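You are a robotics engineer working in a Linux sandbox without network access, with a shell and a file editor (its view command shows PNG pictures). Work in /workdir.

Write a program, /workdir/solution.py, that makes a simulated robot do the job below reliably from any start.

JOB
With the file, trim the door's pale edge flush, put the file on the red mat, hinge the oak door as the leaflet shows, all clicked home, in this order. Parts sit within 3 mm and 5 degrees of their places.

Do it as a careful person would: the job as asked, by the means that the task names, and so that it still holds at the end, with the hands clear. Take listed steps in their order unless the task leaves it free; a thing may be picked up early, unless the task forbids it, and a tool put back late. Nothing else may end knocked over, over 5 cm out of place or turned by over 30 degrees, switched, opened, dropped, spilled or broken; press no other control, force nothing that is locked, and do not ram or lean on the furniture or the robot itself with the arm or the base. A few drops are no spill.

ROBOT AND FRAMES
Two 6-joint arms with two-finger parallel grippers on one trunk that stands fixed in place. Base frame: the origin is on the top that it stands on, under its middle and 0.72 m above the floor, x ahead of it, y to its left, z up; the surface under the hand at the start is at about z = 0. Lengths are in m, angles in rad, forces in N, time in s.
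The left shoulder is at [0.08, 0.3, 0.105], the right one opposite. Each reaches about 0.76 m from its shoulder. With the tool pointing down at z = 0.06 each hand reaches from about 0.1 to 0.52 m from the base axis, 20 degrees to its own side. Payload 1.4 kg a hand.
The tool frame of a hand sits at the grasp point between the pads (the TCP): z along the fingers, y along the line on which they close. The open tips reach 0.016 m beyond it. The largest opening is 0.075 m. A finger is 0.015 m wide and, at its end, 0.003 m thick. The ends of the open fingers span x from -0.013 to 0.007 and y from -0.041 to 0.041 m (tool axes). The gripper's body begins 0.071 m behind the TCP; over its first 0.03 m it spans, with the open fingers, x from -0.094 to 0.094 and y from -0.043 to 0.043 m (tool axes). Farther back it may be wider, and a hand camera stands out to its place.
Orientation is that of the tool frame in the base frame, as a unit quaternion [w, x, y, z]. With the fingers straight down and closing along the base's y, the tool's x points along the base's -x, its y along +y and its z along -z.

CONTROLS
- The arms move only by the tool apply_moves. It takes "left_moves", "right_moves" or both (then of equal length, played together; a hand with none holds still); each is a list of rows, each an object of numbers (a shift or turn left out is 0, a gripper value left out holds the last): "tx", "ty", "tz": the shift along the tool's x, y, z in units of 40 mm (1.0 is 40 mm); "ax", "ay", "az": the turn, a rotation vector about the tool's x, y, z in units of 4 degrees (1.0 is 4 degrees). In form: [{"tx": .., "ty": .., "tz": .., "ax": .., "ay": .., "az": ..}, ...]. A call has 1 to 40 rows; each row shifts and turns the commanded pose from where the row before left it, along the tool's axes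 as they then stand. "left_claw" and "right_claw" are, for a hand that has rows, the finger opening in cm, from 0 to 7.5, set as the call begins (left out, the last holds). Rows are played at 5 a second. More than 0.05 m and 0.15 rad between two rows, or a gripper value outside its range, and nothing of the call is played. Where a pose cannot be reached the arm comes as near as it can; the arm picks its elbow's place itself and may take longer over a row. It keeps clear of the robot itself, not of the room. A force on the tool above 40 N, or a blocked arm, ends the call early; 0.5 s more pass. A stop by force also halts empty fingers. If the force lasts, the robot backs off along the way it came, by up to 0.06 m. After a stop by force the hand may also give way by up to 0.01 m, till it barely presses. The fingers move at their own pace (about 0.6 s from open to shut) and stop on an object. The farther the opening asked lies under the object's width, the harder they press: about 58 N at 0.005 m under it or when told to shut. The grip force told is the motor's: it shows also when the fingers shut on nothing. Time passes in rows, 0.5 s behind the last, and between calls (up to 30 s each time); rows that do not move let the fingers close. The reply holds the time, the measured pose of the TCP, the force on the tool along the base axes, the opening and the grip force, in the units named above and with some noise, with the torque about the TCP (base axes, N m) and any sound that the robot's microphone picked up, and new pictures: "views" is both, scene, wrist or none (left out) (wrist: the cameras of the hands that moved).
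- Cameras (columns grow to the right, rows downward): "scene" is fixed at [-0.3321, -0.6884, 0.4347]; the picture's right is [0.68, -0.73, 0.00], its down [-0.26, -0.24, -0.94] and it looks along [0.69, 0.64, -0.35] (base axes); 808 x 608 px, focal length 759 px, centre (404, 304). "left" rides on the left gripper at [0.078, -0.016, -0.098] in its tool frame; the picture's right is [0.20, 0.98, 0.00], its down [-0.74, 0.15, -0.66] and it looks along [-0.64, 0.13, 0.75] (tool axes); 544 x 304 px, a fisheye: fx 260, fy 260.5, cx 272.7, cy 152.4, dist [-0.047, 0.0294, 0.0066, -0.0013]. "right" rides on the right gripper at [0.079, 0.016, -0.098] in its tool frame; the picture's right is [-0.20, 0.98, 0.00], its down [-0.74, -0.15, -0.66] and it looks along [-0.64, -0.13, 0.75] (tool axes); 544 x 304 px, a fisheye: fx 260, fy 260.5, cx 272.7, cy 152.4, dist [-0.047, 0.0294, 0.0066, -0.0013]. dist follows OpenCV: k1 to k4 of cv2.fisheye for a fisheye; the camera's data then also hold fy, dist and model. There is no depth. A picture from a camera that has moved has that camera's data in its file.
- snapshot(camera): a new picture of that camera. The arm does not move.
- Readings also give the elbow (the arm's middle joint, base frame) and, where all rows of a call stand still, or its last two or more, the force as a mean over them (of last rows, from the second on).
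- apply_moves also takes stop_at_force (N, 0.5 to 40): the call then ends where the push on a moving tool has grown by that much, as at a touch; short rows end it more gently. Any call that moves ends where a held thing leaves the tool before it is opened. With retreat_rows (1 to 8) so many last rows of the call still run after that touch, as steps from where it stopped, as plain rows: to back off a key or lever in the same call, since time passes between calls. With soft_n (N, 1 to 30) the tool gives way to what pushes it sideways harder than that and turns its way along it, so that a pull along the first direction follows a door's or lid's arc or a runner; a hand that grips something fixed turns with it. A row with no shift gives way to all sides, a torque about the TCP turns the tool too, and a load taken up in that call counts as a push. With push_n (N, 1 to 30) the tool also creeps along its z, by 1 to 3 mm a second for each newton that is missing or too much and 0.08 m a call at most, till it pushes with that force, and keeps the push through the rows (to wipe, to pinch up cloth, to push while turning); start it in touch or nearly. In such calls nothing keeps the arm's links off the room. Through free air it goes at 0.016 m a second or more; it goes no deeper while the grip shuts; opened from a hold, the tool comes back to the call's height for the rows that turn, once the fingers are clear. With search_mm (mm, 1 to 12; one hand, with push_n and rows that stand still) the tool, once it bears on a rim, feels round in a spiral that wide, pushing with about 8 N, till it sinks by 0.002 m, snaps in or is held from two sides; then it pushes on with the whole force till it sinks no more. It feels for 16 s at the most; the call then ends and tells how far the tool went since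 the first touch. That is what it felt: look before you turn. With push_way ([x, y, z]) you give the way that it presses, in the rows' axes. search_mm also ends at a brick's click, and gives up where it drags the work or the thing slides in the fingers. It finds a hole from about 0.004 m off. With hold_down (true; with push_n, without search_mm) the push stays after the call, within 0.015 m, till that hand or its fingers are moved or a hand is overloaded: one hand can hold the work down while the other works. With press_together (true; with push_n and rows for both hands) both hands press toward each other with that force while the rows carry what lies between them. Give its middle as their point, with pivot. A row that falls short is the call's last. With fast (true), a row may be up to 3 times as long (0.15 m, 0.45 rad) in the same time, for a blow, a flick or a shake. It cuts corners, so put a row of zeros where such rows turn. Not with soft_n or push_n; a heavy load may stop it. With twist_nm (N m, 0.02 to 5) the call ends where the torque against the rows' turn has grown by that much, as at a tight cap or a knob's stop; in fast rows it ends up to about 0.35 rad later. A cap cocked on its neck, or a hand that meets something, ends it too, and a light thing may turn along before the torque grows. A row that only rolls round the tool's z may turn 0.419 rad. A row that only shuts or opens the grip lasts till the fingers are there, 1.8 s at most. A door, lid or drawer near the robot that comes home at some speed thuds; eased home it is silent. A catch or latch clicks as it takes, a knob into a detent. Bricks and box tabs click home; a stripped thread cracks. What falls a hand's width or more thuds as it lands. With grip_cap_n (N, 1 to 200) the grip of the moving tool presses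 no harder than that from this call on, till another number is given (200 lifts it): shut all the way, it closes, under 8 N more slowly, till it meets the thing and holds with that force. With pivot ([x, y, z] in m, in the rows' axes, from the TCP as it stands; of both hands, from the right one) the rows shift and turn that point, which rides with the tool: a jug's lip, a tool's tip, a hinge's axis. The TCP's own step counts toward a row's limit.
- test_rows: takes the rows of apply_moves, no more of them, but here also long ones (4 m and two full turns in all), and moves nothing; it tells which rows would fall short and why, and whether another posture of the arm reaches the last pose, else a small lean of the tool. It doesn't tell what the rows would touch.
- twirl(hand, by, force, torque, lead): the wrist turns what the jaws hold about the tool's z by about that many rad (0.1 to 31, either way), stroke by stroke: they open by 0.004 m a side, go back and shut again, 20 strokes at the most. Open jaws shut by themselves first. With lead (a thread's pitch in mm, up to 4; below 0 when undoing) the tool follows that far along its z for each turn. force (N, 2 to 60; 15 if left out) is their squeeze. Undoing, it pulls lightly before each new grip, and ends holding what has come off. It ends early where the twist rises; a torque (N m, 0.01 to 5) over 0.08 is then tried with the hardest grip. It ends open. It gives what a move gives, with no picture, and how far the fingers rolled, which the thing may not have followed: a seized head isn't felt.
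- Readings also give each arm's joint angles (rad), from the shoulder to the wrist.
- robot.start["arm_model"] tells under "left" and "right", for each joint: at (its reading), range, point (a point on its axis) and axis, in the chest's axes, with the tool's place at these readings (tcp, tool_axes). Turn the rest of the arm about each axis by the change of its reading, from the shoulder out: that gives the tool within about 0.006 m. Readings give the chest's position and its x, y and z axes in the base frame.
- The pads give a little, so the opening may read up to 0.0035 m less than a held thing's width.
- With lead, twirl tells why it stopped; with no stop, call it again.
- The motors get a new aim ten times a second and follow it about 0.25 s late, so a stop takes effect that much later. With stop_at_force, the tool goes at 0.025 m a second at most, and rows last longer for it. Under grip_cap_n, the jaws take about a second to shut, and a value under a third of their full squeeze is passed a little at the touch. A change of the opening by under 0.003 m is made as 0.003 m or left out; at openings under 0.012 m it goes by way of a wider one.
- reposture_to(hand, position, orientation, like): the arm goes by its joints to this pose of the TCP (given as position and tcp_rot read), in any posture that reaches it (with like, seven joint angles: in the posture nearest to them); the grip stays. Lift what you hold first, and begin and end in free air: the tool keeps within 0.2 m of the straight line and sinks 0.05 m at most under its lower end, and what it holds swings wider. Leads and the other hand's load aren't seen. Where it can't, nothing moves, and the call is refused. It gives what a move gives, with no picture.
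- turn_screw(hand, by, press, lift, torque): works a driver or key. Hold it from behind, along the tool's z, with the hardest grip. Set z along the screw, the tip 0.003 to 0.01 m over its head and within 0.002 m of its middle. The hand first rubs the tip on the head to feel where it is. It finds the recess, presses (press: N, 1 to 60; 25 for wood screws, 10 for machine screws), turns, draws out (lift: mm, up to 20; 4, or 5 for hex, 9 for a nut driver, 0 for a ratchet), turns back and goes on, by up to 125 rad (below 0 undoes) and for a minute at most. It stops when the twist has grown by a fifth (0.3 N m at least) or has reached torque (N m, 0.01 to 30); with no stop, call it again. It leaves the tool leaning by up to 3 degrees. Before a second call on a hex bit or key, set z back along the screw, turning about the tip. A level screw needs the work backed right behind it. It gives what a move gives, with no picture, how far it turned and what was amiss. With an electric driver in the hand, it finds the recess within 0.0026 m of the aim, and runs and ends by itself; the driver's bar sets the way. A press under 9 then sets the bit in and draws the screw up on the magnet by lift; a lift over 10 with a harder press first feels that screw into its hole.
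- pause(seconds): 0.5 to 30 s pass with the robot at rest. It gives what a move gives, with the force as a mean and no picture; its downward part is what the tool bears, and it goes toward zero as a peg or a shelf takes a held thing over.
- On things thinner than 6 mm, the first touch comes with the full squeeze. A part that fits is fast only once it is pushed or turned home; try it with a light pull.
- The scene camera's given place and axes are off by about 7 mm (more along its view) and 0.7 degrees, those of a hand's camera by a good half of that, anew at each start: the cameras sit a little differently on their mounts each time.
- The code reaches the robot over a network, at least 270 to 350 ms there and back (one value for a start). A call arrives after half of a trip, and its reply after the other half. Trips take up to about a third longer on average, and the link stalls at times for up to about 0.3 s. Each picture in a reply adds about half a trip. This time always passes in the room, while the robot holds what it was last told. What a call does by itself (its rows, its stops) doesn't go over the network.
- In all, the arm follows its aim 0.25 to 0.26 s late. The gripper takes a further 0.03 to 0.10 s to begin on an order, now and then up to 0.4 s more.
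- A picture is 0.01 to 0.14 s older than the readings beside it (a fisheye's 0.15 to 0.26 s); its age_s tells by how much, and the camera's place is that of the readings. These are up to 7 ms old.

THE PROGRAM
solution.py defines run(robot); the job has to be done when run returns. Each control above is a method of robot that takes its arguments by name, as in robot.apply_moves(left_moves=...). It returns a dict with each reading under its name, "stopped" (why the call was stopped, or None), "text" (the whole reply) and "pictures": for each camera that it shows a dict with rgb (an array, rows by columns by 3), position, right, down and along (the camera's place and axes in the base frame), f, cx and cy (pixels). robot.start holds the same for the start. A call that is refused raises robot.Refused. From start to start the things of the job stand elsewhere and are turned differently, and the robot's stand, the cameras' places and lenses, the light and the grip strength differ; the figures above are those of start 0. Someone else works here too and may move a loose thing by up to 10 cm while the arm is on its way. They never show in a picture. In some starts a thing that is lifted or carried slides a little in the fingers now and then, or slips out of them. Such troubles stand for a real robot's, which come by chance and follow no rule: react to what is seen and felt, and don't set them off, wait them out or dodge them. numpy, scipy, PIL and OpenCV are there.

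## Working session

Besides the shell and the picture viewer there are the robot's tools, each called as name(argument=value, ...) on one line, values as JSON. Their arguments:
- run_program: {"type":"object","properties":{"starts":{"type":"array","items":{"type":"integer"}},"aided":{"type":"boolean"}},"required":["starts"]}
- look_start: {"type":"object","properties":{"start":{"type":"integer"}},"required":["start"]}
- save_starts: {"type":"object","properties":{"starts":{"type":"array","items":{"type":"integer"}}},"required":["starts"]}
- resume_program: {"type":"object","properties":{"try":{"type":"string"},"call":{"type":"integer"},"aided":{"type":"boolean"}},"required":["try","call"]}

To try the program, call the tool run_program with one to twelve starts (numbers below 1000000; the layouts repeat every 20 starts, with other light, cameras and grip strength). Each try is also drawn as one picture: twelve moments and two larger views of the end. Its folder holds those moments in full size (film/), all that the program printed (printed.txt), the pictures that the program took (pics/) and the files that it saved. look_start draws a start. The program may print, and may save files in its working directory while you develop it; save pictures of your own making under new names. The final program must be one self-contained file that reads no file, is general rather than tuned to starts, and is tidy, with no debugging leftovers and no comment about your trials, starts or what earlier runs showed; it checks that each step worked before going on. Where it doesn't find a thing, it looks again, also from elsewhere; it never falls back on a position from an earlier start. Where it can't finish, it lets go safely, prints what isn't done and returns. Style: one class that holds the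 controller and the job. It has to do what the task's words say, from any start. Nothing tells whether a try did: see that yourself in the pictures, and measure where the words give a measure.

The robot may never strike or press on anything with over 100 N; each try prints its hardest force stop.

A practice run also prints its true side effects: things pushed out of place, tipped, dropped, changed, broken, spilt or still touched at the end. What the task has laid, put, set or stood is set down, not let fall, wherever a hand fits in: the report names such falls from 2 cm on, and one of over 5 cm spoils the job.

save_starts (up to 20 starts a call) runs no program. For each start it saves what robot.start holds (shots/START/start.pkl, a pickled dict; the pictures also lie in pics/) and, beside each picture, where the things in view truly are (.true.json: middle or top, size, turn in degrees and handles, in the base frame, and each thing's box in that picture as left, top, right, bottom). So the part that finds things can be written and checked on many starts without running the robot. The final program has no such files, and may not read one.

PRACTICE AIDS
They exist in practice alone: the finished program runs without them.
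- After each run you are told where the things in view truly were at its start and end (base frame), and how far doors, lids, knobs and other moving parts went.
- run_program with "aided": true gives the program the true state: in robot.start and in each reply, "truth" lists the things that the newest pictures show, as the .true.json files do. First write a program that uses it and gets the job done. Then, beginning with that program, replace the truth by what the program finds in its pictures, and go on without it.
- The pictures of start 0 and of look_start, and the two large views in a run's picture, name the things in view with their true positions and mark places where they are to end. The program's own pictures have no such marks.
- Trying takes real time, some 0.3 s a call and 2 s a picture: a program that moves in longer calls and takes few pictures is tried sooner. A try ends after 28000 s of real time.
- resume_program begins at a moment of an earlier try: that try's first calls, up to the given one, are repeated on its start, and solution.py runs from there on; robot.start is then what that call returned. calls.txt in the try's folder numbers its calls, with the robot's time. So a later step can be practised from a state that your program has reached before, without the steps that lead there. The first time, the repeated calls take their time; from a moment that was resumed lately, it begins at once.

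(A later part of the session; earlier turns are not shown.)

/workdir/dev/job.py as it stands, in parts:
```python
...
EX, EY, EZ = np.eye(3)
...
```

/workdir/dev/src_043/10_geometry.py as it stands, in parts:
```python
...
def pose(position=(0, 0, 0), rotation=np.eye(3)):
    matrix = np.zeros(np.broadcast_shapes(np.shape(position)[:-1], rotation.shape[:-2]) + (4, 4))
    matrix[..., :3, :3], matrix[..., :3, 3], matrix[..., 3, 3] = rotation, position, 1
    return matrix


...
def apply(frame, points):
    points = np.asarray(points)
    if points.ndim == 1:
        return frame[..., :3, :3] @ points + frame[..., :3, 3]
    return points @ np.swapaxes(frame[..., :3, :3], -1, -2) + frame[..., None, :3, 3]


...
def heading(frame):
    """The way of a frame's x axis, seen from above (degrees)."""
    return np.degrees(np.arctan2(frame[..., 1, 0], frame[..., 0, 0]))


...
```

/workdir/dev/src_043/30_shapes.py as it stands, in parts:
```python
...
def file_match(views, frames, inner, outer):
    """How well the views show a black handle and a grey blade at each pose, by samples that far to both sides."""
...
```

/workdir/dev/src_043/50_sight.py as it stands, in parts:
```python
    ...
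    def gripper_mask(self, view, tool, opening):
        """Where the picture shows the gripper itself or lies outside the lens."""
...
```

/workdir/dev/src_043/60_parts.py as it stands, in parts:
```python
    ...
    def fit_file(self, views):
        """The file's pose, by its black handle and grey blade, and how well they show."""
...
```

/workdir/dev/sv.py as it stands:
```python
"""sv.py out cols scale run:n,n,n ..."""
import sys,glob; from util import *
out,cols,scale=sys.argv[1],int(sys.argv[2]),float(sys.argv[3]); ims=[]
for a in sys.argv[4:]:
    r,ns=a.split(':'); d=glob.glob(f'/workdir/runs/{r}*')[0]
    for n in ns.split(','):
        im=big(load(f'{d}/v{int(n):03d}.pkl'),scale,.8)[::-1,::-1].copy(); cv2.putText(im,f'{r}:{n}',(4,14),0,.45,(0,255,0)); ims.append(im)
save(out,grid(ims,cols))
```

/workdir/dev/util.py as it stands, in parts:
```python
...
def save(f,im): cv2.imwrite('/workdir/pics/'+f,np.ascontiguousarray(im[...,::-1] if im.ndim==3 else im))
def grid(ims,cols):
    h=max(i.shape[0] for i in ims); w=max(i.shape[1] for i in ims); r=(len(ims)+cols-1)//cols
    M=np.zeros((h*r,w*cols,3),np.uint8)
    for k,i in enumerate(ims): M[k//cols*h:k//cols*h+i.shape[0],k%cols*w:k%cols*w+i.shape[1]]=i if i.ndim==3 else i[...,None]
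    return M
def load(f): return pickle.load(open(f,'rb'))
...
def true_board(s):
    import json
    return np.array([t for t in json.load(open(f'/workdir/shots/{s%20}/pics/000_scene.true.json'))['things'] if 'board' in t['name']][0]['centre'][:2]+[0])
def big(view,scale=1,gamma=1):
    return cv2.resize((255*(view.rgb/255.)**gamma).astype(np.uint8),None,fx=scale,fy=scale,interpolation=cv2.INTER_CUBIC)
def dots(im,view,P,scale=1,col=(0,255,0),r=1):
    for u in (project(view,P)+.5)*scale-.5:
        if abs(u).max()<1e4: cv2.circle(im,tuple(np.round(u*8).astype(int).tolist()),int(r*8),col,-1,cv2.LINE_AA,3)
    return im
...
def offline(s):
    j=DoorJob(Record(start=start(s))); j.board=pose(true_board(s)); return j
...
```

```bash
cd /workdir; cat dev/src/60_parts.py; sed -n 225,392p dev/src/30_shapes.py
```

```text
    # ------------------------------------------------------------------ finding things

    def table_grid(self, height):
        """Points 2 mm apart, at that height over table, board and door."""
        grid = plane_grid(np.arange(-0.4, 0.22, 0.002), np.arange(-0.6, 0.7, 0.002), 0.0)
        grid[..., 2] = cv2.morphologyEx(height_under(self.floor, grid), cv2.MORPH_CLOSE, np.ones((23, 23))) + height
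        return grid

    def fit_near(self, shape, views, ground, spot, spread, hints=()):
        """The best pose of a part near spot in the views, and the share of its edges that they confirm."""
        windows = [make_window(view, spot, shape.radius + 1.5 * spread + 0.004) for view in views]
        count, fits = int(2000 + spread ** 2 * 1e7), []
        starts = [rest_guesses(shape, rest, spot, spread, count, self.floor, self.random) for rest in shape.rests]
        for frames in starts + [hint[None] for hint in hints]:
            fits.append(fit_shape(shape, windows, frames, lambda tried: rest_cost(shape, tried, self.floor, ground), self.random))
        frame, score = max(fits, key=lambda fit: fit[1])
        at_home = frame[2, 2] > 0.97 and length(HOLDERS[shape.name] - frame[:2, 3]).min() < 0.0025
        return levelled(shape, frame), score / len(windows) / shape.table[..., 6].sum(-1).mean() + 0.04 * at_home

    def fit_again(self, shape, view, frame, freedom, spread):
        """Like fit_near, for one view of a part that can have moved only a little, in the ways that freedom allows."""
        window = make_window(view, apply(frame, shape.middle), shape.radius + 3 * spread)
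        scale, middle = np.repeat([1, 1 / (shape.radius + 0.006)], 3) * spread, frame @ pose(shape.middle)
        whole = max(edge_match(shape, window, frame[None], 2)[1][0], 0.3 * shape.table[..., 6].sum(-1).mean())

        def cost(tried):
            off = length(twist_between(middle, tried @ pose(shape.middle)) / scale)
            return 0.06 * whole * np.sqrt(off ** 2 + 0.03)

        twists = self.random.normal(size=(1500, 6)) * scale * freedom * self.random.random((1500, 1)) * 1.5
        best, _ = fit_shape(shape, [window], nudged(middle, twists) @ pose(-shape.middle), cost, self.random, freedom)
        return best, fit_score(shape, [window], best[None], 2)[0] / whole

    def fit_held(self, part, view):
        """How a hinge has shifted and turned in the fingers since it was taken, and the share that confirms it."""
        shape, spreads = part.shape, np.array([0.002, 0.001, 0.002, 1, 0.17, 1])
        window = make_window(view, apply(view.tool @ part.taken, shape.middle), shape.radius + 0.012)
        window.back, freedom = window.back @ view.tool, IN_FINGERS + 0.5 * np.eye(6)[1]
        pinched, whole = shifted(part.taken, -PINCH), shape.table[..., 6].sum(-1).mean()

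        def cost(tried):
            return 0.006 * whole * length(twist_between(pose(PINCH), tried @ inverse(pinched)) / spreads) ** 2

        twists = self.random.normal(size=(4000, 6)) * spreads * (freedom > 0) * self.random.random((4000, 1)) * 1.7
        best, _ = fit_shape(shape, [window], nudged(pose(PINCH), twists) @ pinched, cost, self.random, freedom)
        return best, fit_score(shape, [window], best[None], 2)[0] / whole

    def fit_file(self, views):
        """The file's pose, by its black handle and grey blade, and how well they show."""
        grid, floor = self.table_grid(0.012), widened(self.floor, 6)
        disc = cv2.getStructuringElement(cv2.MORPH_ELLIPSE, (19, 19))
        dark = np.max([cv2.morphologyEx(colours[..., 0] * seen, cv2.MORPH_BLACKHAT, disc) * seen
                       for colours, seen in (grid_colours(view, grid) for view in views)], 0)
        handles = grid[widened(dark, 5) > min(0.45, 0.9 * dark.max())]
        places = handles[self.random.integers(len(handles), size=24000), :2]
        tried = np.c_[places, self.random.uniform(0, 360, 24000), 0 * places]
        for stage, scatter in enumerate((10, 6, 3, 1.5, 1, 0)):
            spots = tried[:, :3] * (1, 1, 0) + 0.135 * turn_about(EZ, tried[:, 2])[..., 0]
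            frames = laid_file(spots, tried[:, 2], floor) @ pose(np.outer(tried[:, 3], EZ), turn_about(EY, tried[:, 4]))
            shares = file_match(views, frames, 0.002 * (stage > 0), 0.023) - np.abs(tried[:, 3:]) @ (30, 0.05)
            best = np.argsort(-shares - (file_match(views, frames, 0.006, 0.017) if stage > 1 else 0))[:40]
            leans = (self.random.random((3200, 1)) < 0.4 * (stage > 0)) * (0, 0, 0, 0.0005, 0.3) + (0.001, 0.001, 0.4, 0, 0)
            tried = np.repeat(tried[best], 80, 0) + self.random.normal(size=(3200, 5)) * scatter * leans
        return frames[best[0]], shares[best[0]]

    def known(self, name):
        return [part for part in self.parts if part.shape.name == name]

    def missing(self, name):
        return len(self.known(name)) < (1 if name == "file" else len(HOLDERS[name]))

    def forget(self, part):
        self.parts = [other for other in self.parts if other is not part]

    def is_free(self, spot, margin, without=None):
        """Whether spot lies clear of the known things, the robot's own feet, the door's corner blocks and the leaflets."""
        solids = [(apply(inverse(part.pose), spot), solid.corners) for part in self.parts if part is not without
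                  for solid in part.shape.solids]
        taken = any(length(point - np.clip(point, corners.min(0), corners.max(0))) < margin for point, corners in solids)
        on_plate = any((np.abs(spot - self.foot(hand))[:2] < (0.045, 0.108)).all() for hand in HANDS)
        on_block = length(np.abs(spot - (DOOR_X, 0, DOOR_TOP)) - (*DOOR_HALF, 0)) < 0.022
        from_pole = apply(self.board, spot)[:2]
        return not (taken or on_plate or on_block or spot[0] > 0.17 or from_pole[0] < 0 or length(from_pole) < 0.06)

    def candidates(self, shape, views, lost_at):
        """Poses in which the views may show such a thing, the likeliest first."""
        if shape.name == "file":
            frame, share = self.fit_file(views)
            return [frame] if share > 0.18 else []
        grid, spread = self.table_grid(0.012), 0.028 if shape.name == "hinge" else 0.011
        patches = [patch for view in views for patch in blobs(view, grid, 1 if shape.name == "pin" else -1)]
        homes = [pose((*middle, BOARD_TOP)) for middle in HOLDERS[shape.name]]
        spots = [(apply(frame, shape.middle), 0.002, [frame]) for frame in homes]
        for spot in lost_at + [spot for _, spot in sorted(patches, key=lambda patch: -patch[0])]:
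            if all(length(spot - other) > spread for other, _, hints in spots if not hints) and self.is_free(spot, 0.007):
                spots.append((spot, spread, []))
        fits, ground = [], widened(self.ground(), 2)
        for spot, reach, hints in spots[:18]:
            shown = [in_sight(view, ring(spot + 0.006 * EZ, 0.014, 8)[0]).mean() for view in views]
            near = sorted((length(view.frame[:3, 3] - spot) / shown[i], i) for i, view in enumerate(views) if shown[i] > 0.3)
            near = [views[i] for distance, i in near[:3] if distance < 1.35 * near[0][0]]
            if near and not any(length(apply(frame, shape.middle) - spot) < shape.radius for share, frame in fits if share > 0.2):
                frame, share = self.fit_near(shape, near, ground, spot, reach, hints)
                if share > -0.02 and not hints:
                    frame, share = self.fit_near(shape, near, ground, apply(frame, shape.middle), 0.008, [frame])
                fits.append((share + 0.02 * (len(near) - 1), frame))
        frames = np.array([frame for share, frame in sorted(fits, key=lambda fit: -fit[0]) if share > 0.08]).reshape(-1, 4, 4)
        middles = apply(frames, shape.middle)
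        repeats = np.tril(length(middles[:, None] - middles) < 0.008, -1).any(1)
        return [frame for frame, spot in zip(frames[~repeats], middles[~repeats]) if self.is_free(spot, 0.006)][:6]

    def examine(self, part):
        """Settles a loose thing's pose by close views from two sides; tells whether it is there."""
        shape, spot = part.shape, apply(part.pose, part.shape.middle)
        if shape.name == "file":
            views = self.views_of(apply(part.pose, -0.09 * EX), (-25, 25), 0.27)
            frame, share = self.fit_file(views) if views else (None, 0)
        else:
            views, ground = self.views_of(spot, (-45, 45), 0.18), widened(self.ground(part), 2)
            frame, share = self.fit_near(shape, views, ground, spot, 0.008, [part.pose]) if views else (None, 0)
        self.note("examine", part, frame, share)
        if share < SURE[shape.name]:
            return part.in_hole
        moved = apply(frame, shape.middle) - spot
        part.in_hole &= length(moved[:2]) < 0.004 and frame[2, 2] > 0.985
        part.trusted &= length(moved) < 0.004
        part.pose, part.sharp = frame, shape.name == "file" or part.in_hole or self.is_free(spot + moved, 0.005, part)
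        return part.sharp

    def search(self, names, spots, swerves, tried):
        """Looks at spots, and adds those of the missing things that show there; no place is tried more than twice."""
        if not any(map(self.missing, names)):
            return
        spots = [np.r_[spot[:2], height_under(self.floor, np.array(spot)) + 0.01] for spot in spots]
        views = [view for spot in spots for view in self.views_of(spot, swerves, 0.25)]
        for name in filter(self.missing, names if views else ()):
            shape, before = self.shapes[name], len(tried)
            for frame in self.candidates(shape, views, spots if len(swerves) > 1 else []):
                spot = apply(frame, shape.middle)
                times = sum(1 + (i >= before) for i, other in enumerate(tried) if length(spot - other) < 0.008)
                if self.missing(name) and self.is_free(spot, 0.006) and times < 2:
                    part = Record(shape=shape, pose=frame, sharp=False, trusted=False, in_hole=False, seated=False,
                                  in_hand=None, misses=0, pushes=0)
                    self.parts.append(part)
                    tried.append(spot)
                    if not self.examine(part):
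                        self.forget(part)

    def find(self, names, spot=None, left_out=()):
        """Looks for what is missing: round spot, where such things are kept, and then all over."""
        tried = 2 * list(left_out)
        if spot is not None:
            self.search(names, [spot], (-50, 0, 50), tried)
        self.search(names, [(-0.05, MAT_Y)] if names == ["file"] else NEAR_SPOTS, (0,), tried)
        for swerve in (35, -35):
            self.search(names, self.foot("left")[:2] + FOOT_SPOTS, (swerve,), tried)
            self.search(names, FAR_SPOTS, (-swerve / 2,), tried)
            self.search(names, NEAR_SPOTS[::-1], (swerve,), tried)

    def find_again(self, part, spot):
        self.forget(part)
        self.find([part.shape.name], spot)

    def note(self, *a):
        pass

# ---------------------------------------------------------------------- fitting shapes to pictures


def make_window(view, spot, radius, boxes=(BOARD_BOX, DOOR_BOX)):
    """What a view shows round spot, as a plain camera would see it: edge maps at three blurs.

    A map holds the way to the paler side, as long as the edge is sure, and how far the sight reaches.
    """
    eye, focal = view.frame[:3, 3], 300.0
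    along = unit(spot - eye)
    right = unit(np.cross(view.frame[:3, 1], along))
    frame = pose(eye, np.c_[right, np.cross(along, right), along])
    half = int(min(focal * radius / length(spot - eye), 160)) + 6
    steps = np.arange(-half, half + 1) / focal
    rays = plane_grid(steps, steps, 1.0).transpose(1, 0, 2) @ frame[:3, :3].T
    pixels = project(view, eye + rays)
    colours = sample(view.rgb, pixels, mode=cv2.INTER_CUBIC).astype(np.float32)
    light = cv2.GaussianBlur(colours, (0, 0), 5) + 12
    reach = np.min([box_entry(eye, rays, *box) for box in boxes], 0).clip(0, 2) + 0.001 if boxes else 2
    free = 1 - cv2.dilate(sample(view.gripper, pixels, 1, cv2.INTER_NEAREST), np.ones((5, 5), np.uint8))
    maps = []
    for blur in (3.0, 1.7, 0.9):
        smooth = cv2.GaussianBlur(colours, (0, 0), blur)
        slope = (cv2.Scharr(smooth, -1, 1, 0) + 1j * cv2.Scharr(smooth, -1, 0, 1)) * (blur + 1) / 16 / light
        way = np.sqrt((slope ** 2).mean(-1))
        way *= np.where((way * slope[..., 2].conj()).real < 0, -1, 1) * free
        way /= cv2.dilate(np.abs(way), np.ones((int(3 * blur) | 3,) * 2, np.uint8)) + 0.05
        maps.append(np.dstack([way.real, way.imag, reach * free]).astype(np.float32))
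    return Record(back=inverse(frame), focal=focal, half=half, maps=maps)


def edge_match(shape, window, frames, level):
    """For each pose of the part: the length of its edges that the window confirms, and of those in sight (mm)."""
    local = (window.back @ frames).astype(np.float32)
    way = unit(-(apply(local, shape.middle)[:, None] @ local[:, :3, :3])[:, 0])
    rows = shape.table[np.rint(np.degrees(np.arccos(way[:, 2].clip(-1, 1))) / 10).astype(int),
                       np.rint(np.degrees(np.arctan2(way[:, 1], way[:, 0])) / 10).astype(int) % 36]
    rows = rows[:, ::1 if level else 2]
    points, across = apply(local, rows[..., :3]), rows[..., 3:6] @ local[:, :2, :3].transpose(0, 2, 1)
    found = sample(window.maps[level], points[..., :2] * (window.focal / points[..., 2:]) + window.half)
    along = found[..., 0] * across[..., 0] + found[..., 1] * across[..., 1]
    along = np.where(rows[..., 7] > 0, np.maximum(along, 0), np.abs(along))
    weights = rows[..., 6] * (points[..., 2] < found[..., 2]) * (1 if level else 2)
    return (weights * along ** 3 / (found[..., 0] ** 2 + found[..., 1] ** 2 + 1e-6)).sum(1), weights.sum(1)


def fit_score(shape, windows, frames, level):
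    return sum(np.dot((1, -0.3), edge_match(shape, window, frames, level)) for window in windows)


def best_turn(shape, view, pivot, axis, frame, angles, boxes=()):
    """The one of the angles (degrees) about axis through pivot that suits the view best, that pose and its share."""
    frames = pose(pivot, turn_about(axis, angles)) @ shifted(frame, -pivot)
    middles = apply(frames, shape.middle)
    windows = [make_window(view, middles.mean(0), shape.radius + length(np.ptp(middles, axis=0)) / 2, boxes)]
    best = np.argmax(sum(fit_score(shape, windows, frames, level) for level in (1, 2)) - 0.3 * np.abs(angles).clip(0, 30))
    return angles[best], frames[best], fit_score(shape, windows, frames[[best]], 2)[0] / shape.table[..., 6].sum(-1).mean()


def rest_cost(shape, frames, floor, ground):
    """Counts against poses that sink into the floor, float or hang over the ground, lean or are upside down."""
    corners, give = apply(frames, shape.corners), 0.06 * shape.radius
    gaps = -gap_under(floor, corners) - give, gap_under(ground, corners) - give, gap_under(ground, frames[:, None, :3, 3]) - 0.018
    lean = np.degrees(np.arccos((frames[:, 2, :3] @ shape.ups.T).max(1).clip(-1, 1)))
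    faults = (2000, 1000, 2000) @ np.clip(gaps, 0, 0.008) + np.minimum(lean / 3, 3) + 2 * (frames[:, 2, 2] < -0.9)
    return shape.radius * 80 * faults


def fit_shape(shape, windows, frames, cost, random, freedom=np.ones(6), stages=((0, 40), (1, 14), (2, 5), (2, 2))):
    """Climbs from the best of these poses to the one that suits the windows; returns it and its score."""
    for stage, (level, keep) in enumerate(stages):
        scores = fit_score(shape, windows, frames, level) - cost(frames)
        best = np.argsort(-scores)[:keep]
        frames, scores, brood = frames[best], scores[best], 160 // len(best) + 4
        for _ in range(8):
            sizes = 0.003 * 0.55 ** stage * random.uniform(0.3, 1, (len(frames), brood, 1)) ** 2
            twists = random.normal(size=(len(frames), brood, 6)) * sizes * np.repeat([1, 1.2 / shape.radius], 3)
            twists[:, ::2] *= (1, 1, 0, 0, 0, 1)
            middles = frames @ pose(shape.middle)
            tried = (nudged(middles[:, None], twists * freedom) @ pose(-shape.middle)).reshape(-1, 4, 4)
            results = (fit_score(shape, windows, tried, level) - cost(tried)).reshape(-1, brood)
            better = results.max(1) > scores
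            frames[better] = tried[np.arange(len(frames)) * brood + results.argmax(1)][better]
            scores = np.maximum(scores, results.max(1))
    return frames[scores.argmax()], scores.max()


def rest_guesses(shape, rest, spot, spread, count, floor, random):
    """Poses in which the part might lie within spread of spot."""
    leans = random.normal(size=(count, 3)) * (0.28, 0.28, 0) * (random.random((count, 1)) < 0.5)
    rotations = turn_about(EZ, random.uniform(0, 360, count)) @ turn(leans) @ rest
    middles = spot + random.uniform(-spread, spread, (count, 3))
    return dropped(shape, pose(middles - rotations @ shape.middle, rotations), floor)


def levelled(shape, frame):
    """A fitted pose without the small lean that a fit leaves; a round part's y axis is laid level."""
    if len(shape.twins) > 2:
        side = unit(np.cross(frame[:3, 2], EZ + 1e-5 * EX))
        frame = pose(frame[:3, 3], np.c_[np.cross(side, frame[:3, 2]), side, frame[:3, 2]])
    ups = shape.ups @ frame[:3, :3].T
    lean, rolls = np.cross(ups[ups[:, 2].argmax()], EZ), len(shape.twins) > 2 and abs(frame[2, 2]) < 0.5
    if length(lean) > 0.003 * (1 + rolls) / (shape.radius + 0.004):
        return frame
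    return nudged(frame @ pose(shape.middle), np.r_[0, 0, 0, lean]) @ pose(-shape.middle)


def in_sight(view, spots):
    """Whether neither the gripper nor the board hides these spots from the view."""
    eye, spots = view.frame[:3, 3], np.asarray(spots)
    hidden = sample(view.gripper, project(view, spots).reshape((1, 1, 2) if spots.ndim == 1 else (len(spots), -1, 2)),
                    1, cv2.INTER_NEAREST).reshape(spots.shape[:-1])
    return (hidden == 0) & unblocked(eye, spots)


def unblocked(eyes, spots):
    return np.minimum(box_entry(eyes, spots - eyes, *BOARD_BOX), box_entry(eyes, spots - eyes, *DOOR_BOX)) > 1


def grid_colours(view, grid):
    """The logarithms of the colours that the view shows on a grid, and where it shows them."""
    colours = np.log(cv2.GaussianBlur(sample(view.smooth, project(view, grid)), (0, 0), 1.1) + 12)
    return colours, in_sight(view, grid) & (length(grid - view.frame[:3, 3]) < 0.42)


def file_match(views, frames, inner, outer):
    """How well the views show a black handle and a grey blade at each pose, by samples that far to both sides."""
    along = np.r_[-0.2, np.linspace(-0.18, -0.094, 6), -0.078, -0.068, np.linspace(-0.05, 0.15, 9)]
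    dark = np.select([along < -0.19, along < -0.086, along < -0.06], [-0.6, 1, -0.6], 0.1)
    points, total, count = apply(frames, np.outer(along, EX)), 0, 0
    for view in views:
        across = unit(np.cross(frames[:, None, :3, 0], points - view.frame[:3, 3]))
        narrow = np.where(along[:, None] < -0.06, across, frames[:, None, :3, 1])
        colours = np.log(view.smooth + 12)
        marks = np.dstack([colours[..., 0], 2 * (colours[..., 0] - colours[..., 2]), view.gripper]).astype(np.float32)
        found = np.array([sample(marks, project(view, points + step), (0, 0, 1))
                          for step in (inner * narrow, -inner * narrow, outer * across, -outer * across)])
        seen = (found[..., 2].max(0) == 0) & (length(points - view.frame[:3, 3]) < 0.45)
        contrast = np.clip(found[2:].min(0) - found[:2].max(0), 0, 1) - 0.25
        total, count = total + seen * (contrast[..., 0] * dark + 0.6 * contrast[..., 1] * (along > -0.06)), count + seen
    return np.where(count > 0, total / np.maximum(count, 1), -0.12).sum(1) / 9


def ridge_heights(view, ys):
    """How much a pale line stands out along the door's near edge at each of ys, and whether the view can tell."""
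    edge, steps = np.stack(np.broadcast_arrays(EDGE_X, ys, DOOR_TOP), 1), np.arange(-0.0035, 0.0061, 0.0005)
    sight = unit(edge - view.frame[:3, 3])
    grid = edge[:, None] + steps[:, None] * unit(np.cross(sight, EY))[:, None]
    light = np.log(cv2.blur(sample(view.smooth, project(view, grid))[..., 1], (1, 5)) + 8)
    before, behind = np.minimum.accumulate(light, 1), np.minimum.accumulate(light[:, ::-1], 1)[:, ::-1]
    free = in_sight(view, grid - 0.01 * sight[:, None]).all(1) & (sight[:, 0] > 0.27)
    return (light - np.maximum(before, behind))[:, 4:-5].max(1), cv2.erode(np.uint8(free), np.ones((9, 1)))[:, 0] > 0


def blobs(view, grid, shade):
    """Small pale or dark patches on the grid that are less brown than wood, as (strength, spot)."""
    colours, seen = grid_colours(view, grid)
    image = shade * (colours[..., 2] if shade > 0 else colours.mean(2))
    around = np.maximum(*(cv2.morphologyEx(image, cv2.MORPH_OPEN, np.ones(size)) for size in ((27, 1), (1, 27))))
    if seen.sum() < 100:
        return []
    brown = colours[..., 0] - colours[..., 2]
    neutral = np.clip((max(np.percentile(brown[seen], 90), 0.45) - brown - 0.06) / 0.1, 0, 1)
    strength = cv2.GaussianBlur((image - around) * neutral * cv2.erode(np.uint8(seen), None), (0, 0), 2 - shade / 2)
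    known = sample(cv2.erode(view.blocked, np.ones((7, 7), np.uint8)), project(view, grid), 1, cv2.INTER_NEAREST)
    peaks = (strength == cv2.dilate(strength, np.ones((9, 9)))) & (strength > 0.08) & (known == 0)
    return list(zip(strength[peaks], grid[peaks]))
```

```bash
cd /workdir; python dev/sv.py a.png 3 1.0 043_start310:9,10,35,42,45,46 043_start302:11,43 043_start301:11; cat dev/t107.py; cat dev/util.py
```

```text
from exp import *
import exp
exp.say=print
def ld(run,n):
    d='/workdir/runs/'+run; L={c[0]:c for c in calls(d)}
    class R: pass
    r=R(); r.start=dict(L[n][3]); r.Refused=Exception; r.start.setdefault('truth',[])
    import glob
    k=max(int(f.split('ck_p')[1][:-4]) for f in glob.glob(d+'/ck_p*.pkl') if int(f.split('ck_p')[1][:-4])<=max(n,min(int(g.split('ck_p')[1][:-4]) for g in glob.glob(d+'/ck_p*.pkl'))))
    j=Exp(r,resume=d+f'/ck_p{k}.pkl'); return j,L
if __name__=='__main__':
  j,L=ld('036_start203',132)
  for n in range(116,133):
    j.reading=L[n][3]; hand='right'; arm=j.arms[hand]; arm.local=np.eye(4)
    heights=j.room()[2]
    target=tool_pose(j.foot(hand) + (0.2, -0.12, 0.18), -20, 5)
    here, there = j.read_joints(hand), j.solve(hand, target)
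    out=[]
    for margin in (.05,.025,.008):
        out.append(j.route(hand,(here,there),heights,margin) is not None)
    j.follow=lambda *a,**k:True
    print(n,[x for x in L[n][2] if 'moves' in x],here,mm(j.tool(hand)[:3,3],0),out,j.go_over(hand,target), 'room',j.elbow_room(hand,here,.075).round(3),'slack',j.slack(hand,here).round(2))
  print('foot',j.foot('right'),j.foot('left'),'board',ps(j.board)); print(there, j.slack(hand,there), j.elbow_room(hand,there,.075))
  T=target[None]; P=j.gripper_points(T,.075); print(gap_under(heights,P)); 
  print('errors',arm.errors.round(3))
  print([(p.shape.name,ps(p.pose)) for p in j.parts])
  print(P[0][np.argsort(P[0][:,2]-height_under(heights,P[0]))[:3]].round(3))
import pickle, cv2, numpy as np
from job import *
np.set_printoptions(linewidth=200,suppress=True,precision=2)
def save(f,im): cv2.imwrite('/workdir/pics/'+f,np.ascontiguousarray(im[...,::-1] if im.ndim==3 else im))
def grid(ims,cols):
    h=max(i.shape[0] for i in ims); w=max(i.shape[1] for i in ims); r=(len(ims)+cols-1)//cols
    M=np.zeros((h*r,w*cols,3),np.uint8)
    for k,i in enumerate(ims): M[k//cols*h:k//cols*h+i.shape[0],k%cols*w:k%cols*w+i.shape[1]]=i if i.ndim==3 else i[...,None]
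    return M
def load(f): return pickle.load(open(f,'rb'))
def start(s): return load(f'/workdir/shots/{s}/start.pkl')
def true_board(s):
    import json
    return np.array([t for t in json.load(open(f'/workdir/shots/{s%20}/pics/000_scene.true.json'))['things'] if 'board' in t['name']][0]['centre'][:2]+[0])
def big(view,scale=1,gamma=1):
    return cv2.resize((255*(view.rgb/255.)**gamma).astype(np.uint8),None,fx=scale,fy=scale,interpolation=cv2.INTER_CUBIC)
def dots(im,view,P,scale=1,col=(0,255,0),r=1):
    for u in (project(view,P)+.5)*scale-.5:
        if abs(u).max()<1e4: cv2.circle(im,tuple(np.round(u*8).astype(int).tolist()),int(r*8),col,-1,cv2.LINE_AA,3)
    return im
def lines(im,view,Ls,scale=1,col=(0,255,0)):
    for L in Ls:
        uv=(project(view,L)+0.5)*scale-0.5
        cv2.polylines(im,[np.round(np.clip(uv,-5000,5000)*8).astype(np.int32)],False,col,1,cv2.LINE_AA,3)
    return im
def outline(im,mask,scale=1,col=(0,255,255)):
    m=cv2.resize(mask.astype(np.uint8),None,fx=scale,fy=scale,interpolation=cv2.INTER_NEAREST)
    cv2.drawContours(im,cv2.findContours(m,cv2.RETR_LIST,cv2.CHAIN_APPROX_NONE)[0],-1,col,1); return im
def offline(s):
    j=DoorJob(Record(start=start(s))); j.board=pose(true_board(s)); return j
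def calls(d):
    out=[]
    with open(d+'/log.pkl','rb') as F:
        while True:
            try: out.append(pickle.load(F))
            except EOFError: return out
```

View /workdir/pics/a.png

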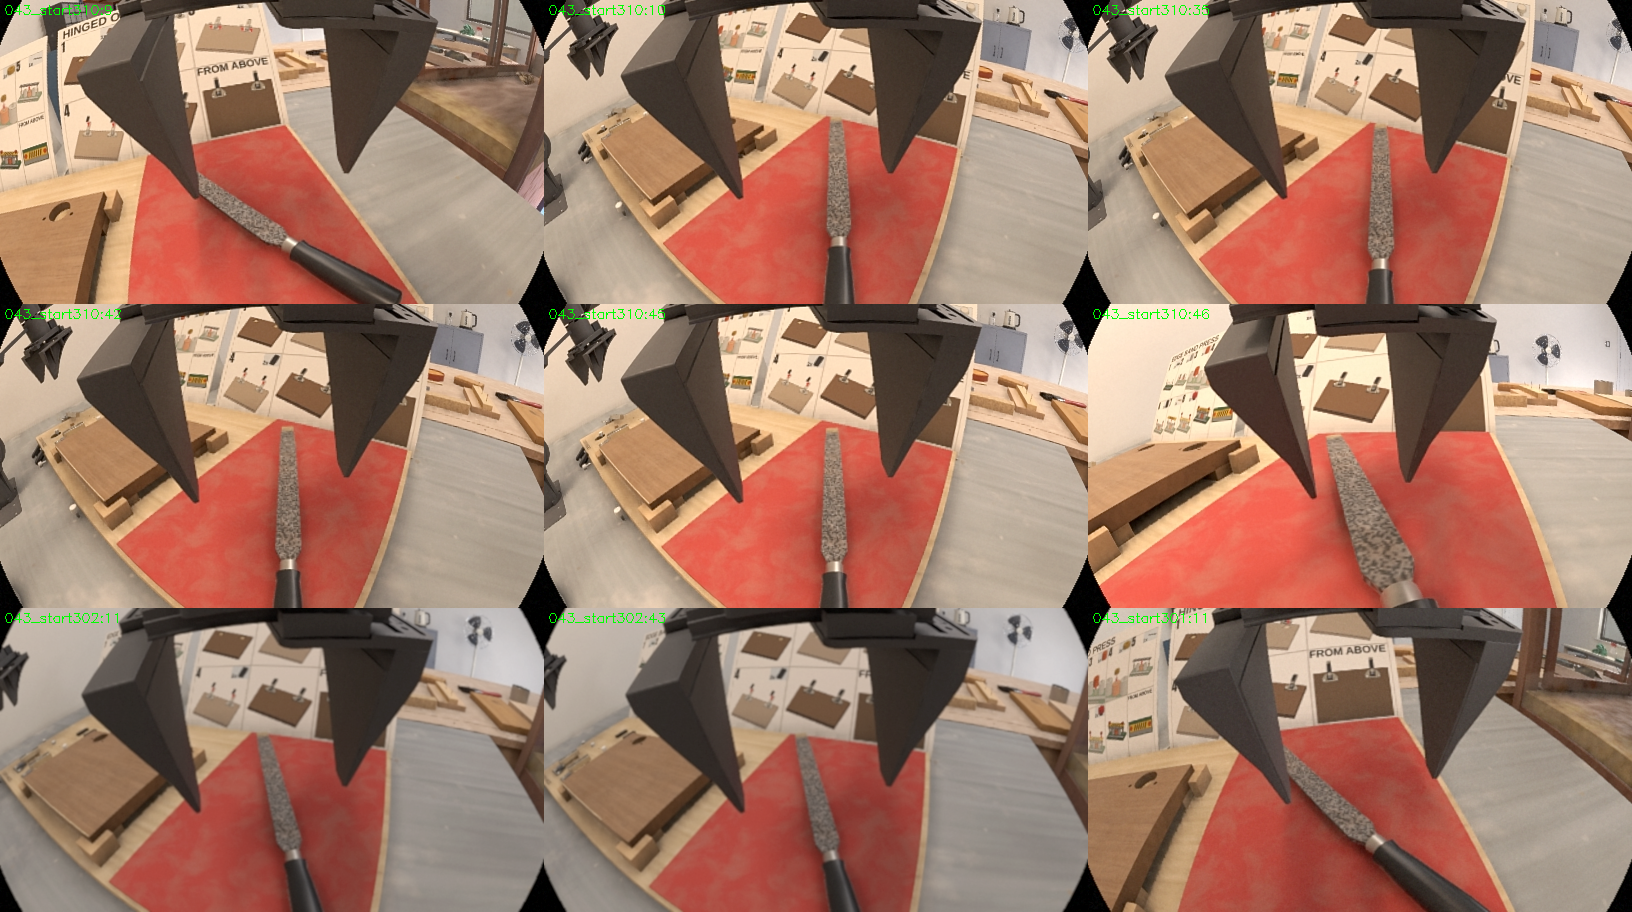

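```bash
cd /workdir/dev; cat > t120.py <<'E'
from util import *
import sys
def go(run,ns,s):
    j=offline(0); V=[load(f'/workdir/runs/{run}/v{n:03d}.pkl') for n in ns]
    for v in V:
        if not hasattr(v,'smooth'): v.smooth=cv2.GaussianBlur(v.rgb.astype(np.float32),(0,0),.7)
    j.board=pose(true_board(s))
    f,sh=j.fit_file(V); print(run,ns,f[:3,3]*1000,heading(f),sh)
    t=j.file_place
    ds=np.arange(-.03,.0401,.005)
    F=t@pose(np.outer(ds,EX))
    print(ds*1000); print(file_match(V,F,.002,.023)); print(file_match(V,F,.006,.017))
    ims=[]
    for v in V:
        im=big(v,1.5)
        along=np.r_[-0.2, np.linspace(-0.18, -0.094, 6), -0.078, -0.068, np.linspace(-0.05, 0.15, 9)]
        dots(im,v,apply(f,np.outer(along,EX)),1.5,(0,255,0),2); dots(im,v,apply(t,np.outer(along,EX))+.003*EY,1.5,(0,255,255),2)
        ims.append(im[::-1,::-1])
    return ims
ims=go('043_start310',(9,10),10)+go('043_start310',(41,42),10)+go('043_start302',(10,11),2)
save('a.png',grid(ims,2))
E
OMP_NUM_THREADS=1 python t120.py; grep -n "def views_of" -B22 -A22 src/47_room.py
```

```text
153-        """A view of spot from about that distance; None if there is none.
154-
155-        It looks about swerve degrees off the arm's own line or, with ahead, off the board's x axis.
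156-        """
157-        way, eye = EX if ahead else spot - self.foot(hand), self.mount(hand)[:3, 3]
158-        turns, leans, choice = combinations(np.arange(-90, 91, 10.0), np.arange(-48, 41, 8.0), np.arange(6))
159-        scales, lows = np.array([(1, 1.12, 1.3, 1, 0.85, 0.7), (0, 0, 0, 1, 1, 1)])[:, choice.astype(int)]
160-        tools = tool_pose((0, 0, 0), np.degrees(np.arctan2(way[1], way[0])) + swerve + turns, 5 + leans + 12 * lows)
161-        aims = eye + unit(TIP + np.outer(0.012 + 0.023 * lows, EX) - eye) * distance * scales[:, None]
162-        tools = shifted(tools, spot - apply(tools, aims[:, None])[:, 0])
163-        costs = self.pose_costs(hand, tools, 0.075, self.room(), 0.015) + np.abs(turns) / 20 + np.abs(leans) / 16
164-        costs += 8 * np.clip(scales - 1, 0, None) + 2 * np.clip(1 - scales, 0, None) + 0.6 * lows
165-        eyes = apply(tools, eye)
166-        costs[~unblocked(eyes, spot + 0.002 * EZ) | ahead & (unit(spot - eyes)[:, 0] < 0.38)] = np.inf
167-        if np.isfinite(costs.min()) and self.travel(hand, tools[costs.argmin()], 0.075):
168-            return self.look(hand)
169-        return None
170-
171-    def nearest_hands(self, spot):
172-        """The hands in the order in which they suit a look at spot; one that is at work comes first if it can."""
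173-        return sorted(HANDS, key=lambda hand: length(spot - self.foot(hand)) + 0.12 * self.arms[hand].parked)
174-
175:    def views_of(self, spot, swerves, distance, ahead=False):
176-        """Views of spot from several sides, by the first hand that gets any."""
177-        for hand in self.nearest_hands(spot):
178-            views = list(filter(None, (self.gaze(hand, spot, swerve, distance, ahead) for swerve in swerves)))
179-            if views:
180-                return views
181-        return []
182-Traceback (most recent call last):
  File "/workdir/dev/t120.py", line 20, in <module>
    ims=go('043_start310',(9,10),10)+go('043_start310',(41,42),10)+go('043_start302',(10,11),2)
        ~~^^^^^^^^^^^^^^^^^^^^^^^^^^
  File "/workdir/dev/t120.py", line 8, in go
    f,sh=j.fit_file(V); print(run,ns,f[:3,3]*1000,heading(f),sh)
         ~~~~~~~~~~^^^
  File "/workdir/dev/job.py", line 1360, in fit_file
    for colours, seen in (grid_colours(view, grid) for view in views)], 0)
                         ^^^^^^^^^^^^^^^^^^^^^^^^^^^^^^^^^^^^^^^^^^^^
  File "/workdir/dev/job.py", line 1360, in <genexpr>
    for colours, seen in (grid_colours(view, grid) for view in views)], 0)
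                          ~~~~~~~~~~~~^^^^^^^^^^^^
  File "/workdir/dev/job.py", line 717, in grid_colours
    return colours, in_sight(view, grid) & (length(grid - view.frame[:3, 3]) < 0.42)
                    ~~~~~~~~^^^^^^^^^^^^
  File "/workdir/dev/job.py", line 705, in in_sight
    hidden = sample(view.gripper, project(view, spots).reshape((1, 1, 2) if spots.ndim == 1 else (len(spots), -1, 2)),
                    ^^^^^^^^^^^^
AttributeError: 'types.SimpleNamespace' object has no attribute 'gripper'
```

View /workdir/pics/a.png

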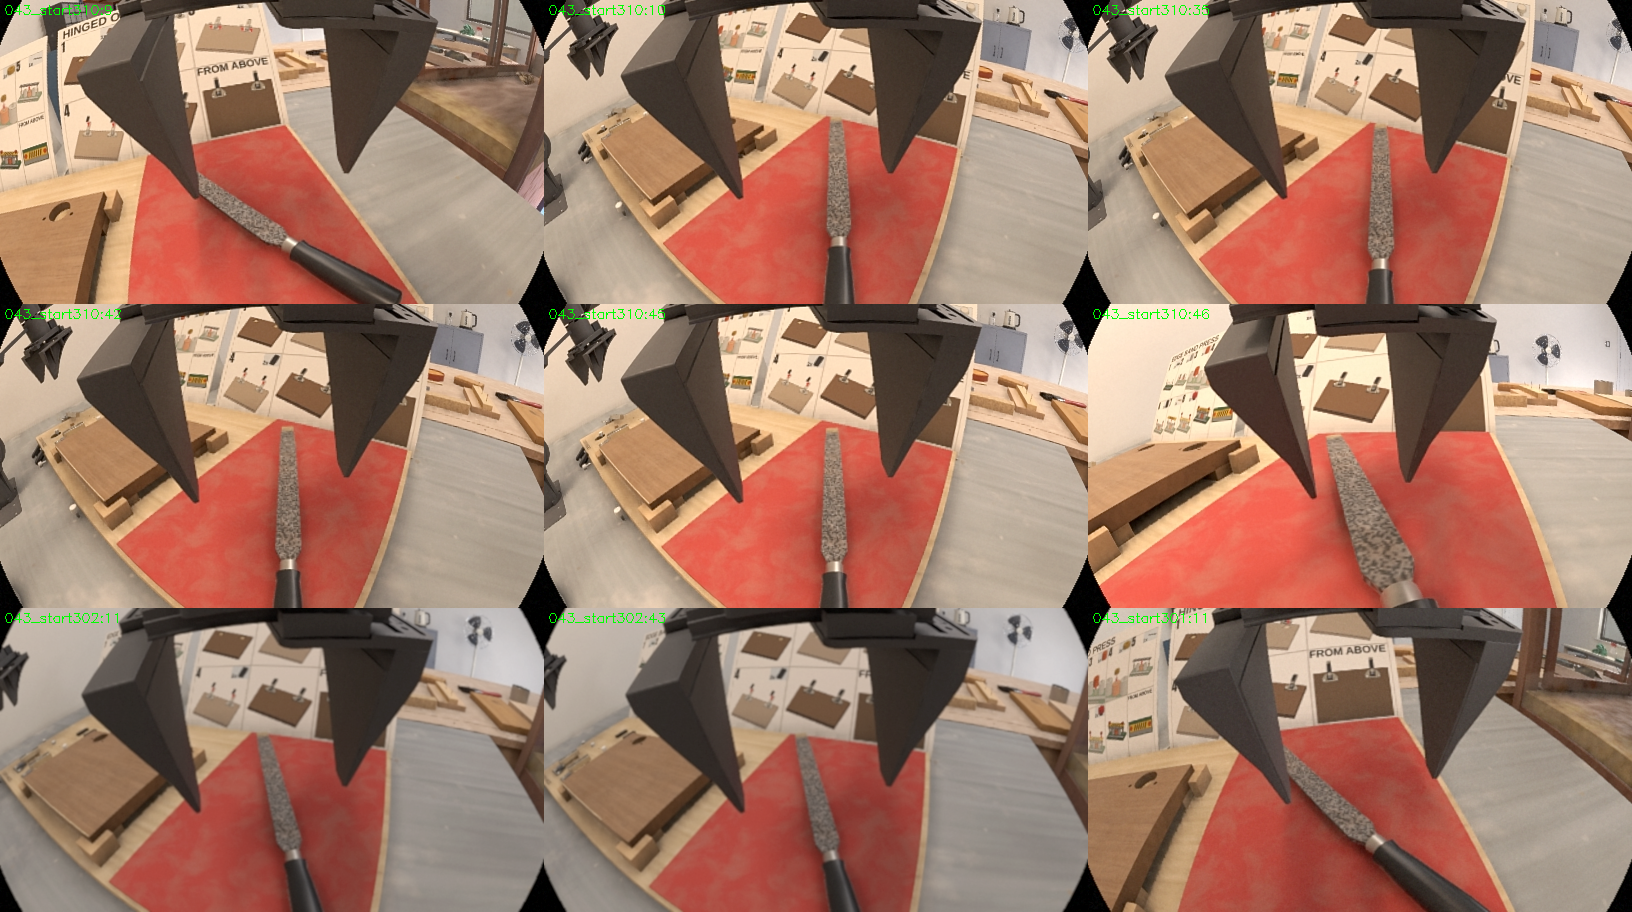

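```bash
cd /workdir/dev; grep -n "v%03d\|v{" exp.py | head; python - <<'E'
from util import *
v=load('/workdir/runs/043_start310/v009.pkl'); print(vars(v).keys())
E
```

```text
44:        pickle.dump(d,open(f'v{s.nv:03d}.pkl','wb')); s.last=v
45:        if v.agree<.6 or length(v.twist[:3])>.003 and s.nv>8 and not np.any(s.arms[hand].strain): say(s.robot.n,f'   look v{s.nv} agree {v.agree:.2f} twist',mm(v.twist[:3]))
57:        elif what in('examine','hover'): p,F,sh=a; say(n,f'v{s.nv}',what,p.shape.name,F is not None and ps(F),'share %.2f'%sh,s.vs(p.shape,F),*(['moved',tw(p.pose,F)] if what=='hover' else []))
60:            say(n,f'v{s.nv}',' in hand',d[0::2],'share %.2f'%sh,'agree %.2f'%s.last.agree,ps(s.tool(h)@F),s.vs(p.shape,s.tool(h)@F))
62:        elif what=='shake': h,F=a; d=s.drift; H=s.held_pose(h); say(n,f'v{s.nv}   shake drift',mm(d),'seen',tw(F,H),'agree %.2f'%s.last.agree,s.vs(s.arms[h].held.shape,H))
65:        elif what=='touch': H=s.held_pose(a[0]); say(n,f'v{s.nv}   touch',tw(a[1],H)[:3],'agree %.2f'%s.last.agree,s.vs(s.arms[a[0]].held.shape,H))
dict_keys(['rgb', 'frame', 'dist', 'focal', 'centre', 'hand', 'twist', 'agree', 'tool', 'truth', 'origin', 'opening', 'call', 'mount', 'held', 'parts'])
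```

```bash
cd /workdir/dev; cat >> util.py <<'E'
def lv(run,n,j):
    v=load(f'/workdir/runs/{run}/v{n:03d}.pkl'); v.smooth=cv2.GaussianBlur(v.rgb.astype(np.float32),(0,0),.7)
    v.gripper=j.gripper_mask(v,v.tool,v.opening); v.blocked=v.gripper; return v
E
sed -i 's/V=\[load(f.*for n in ns\]/V=[lv(run,n,j) for n in ns]/' t120.py; OMP_NUM_THREADS=1 python t120.py
```

```text
043_start310 (9, 10) [  20.7  -291.26   28.55] 29.452270120186153 0.7505879194206663
[-30. -25. -20. -15. -10.  -5.   0.   5.  10.  15.  20.  25.  30.  35.  40.]
[0.36 0.43 0.43 0.46 0.48 0.58 0.58 0.58 0.6  0.56 0.56 0.63 0.5  0.5  0.52]
[0.39 0.38 0.39 0.49 0.5  0.52 0.59 0.6  0.55 0.6  0.6  0.6  0.49 0.53 0.54]
043_start310 (41, 42) [  -1.09 -306.95   28.65] 29.649175396003233 0.5200112887223561
[-30. -25. -20. -15. -10.  -5.   0.   5.  10.  15.  20.  25.  30.  35.  40.]
[0.53 0.51 0.5  0.51 0.5  0.48 0.52 0.52 0.5  0.5  0.48 0.44 0.47 0.44 0.45]
[0.5  0.52 0.51 0.53 0.52 0.53 0.56 0.51 0.5  0.56 0.46 0.46 0.46 0.46 0.41]
043_start302 (10, 11) [   5.13 -300.65   28.65] 29.613306383375065 0.7233979101975758
[-30. -25. -20. -15. -10.  -5.   0.   5.  10.  15.  20.  25.  30.  35.  40.]
[0.44 0.44 0.44 0.55 0.55 0.58 0.57 0.64 0.59 0.55 0.6  0.59 0.49 0.49 0.58]
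[0.41 0.41 0.44 0.5  0.52 0.57 0.56 0.62 0.56 0.54 0.57 0.56 0.5  0.48 0.49]
```

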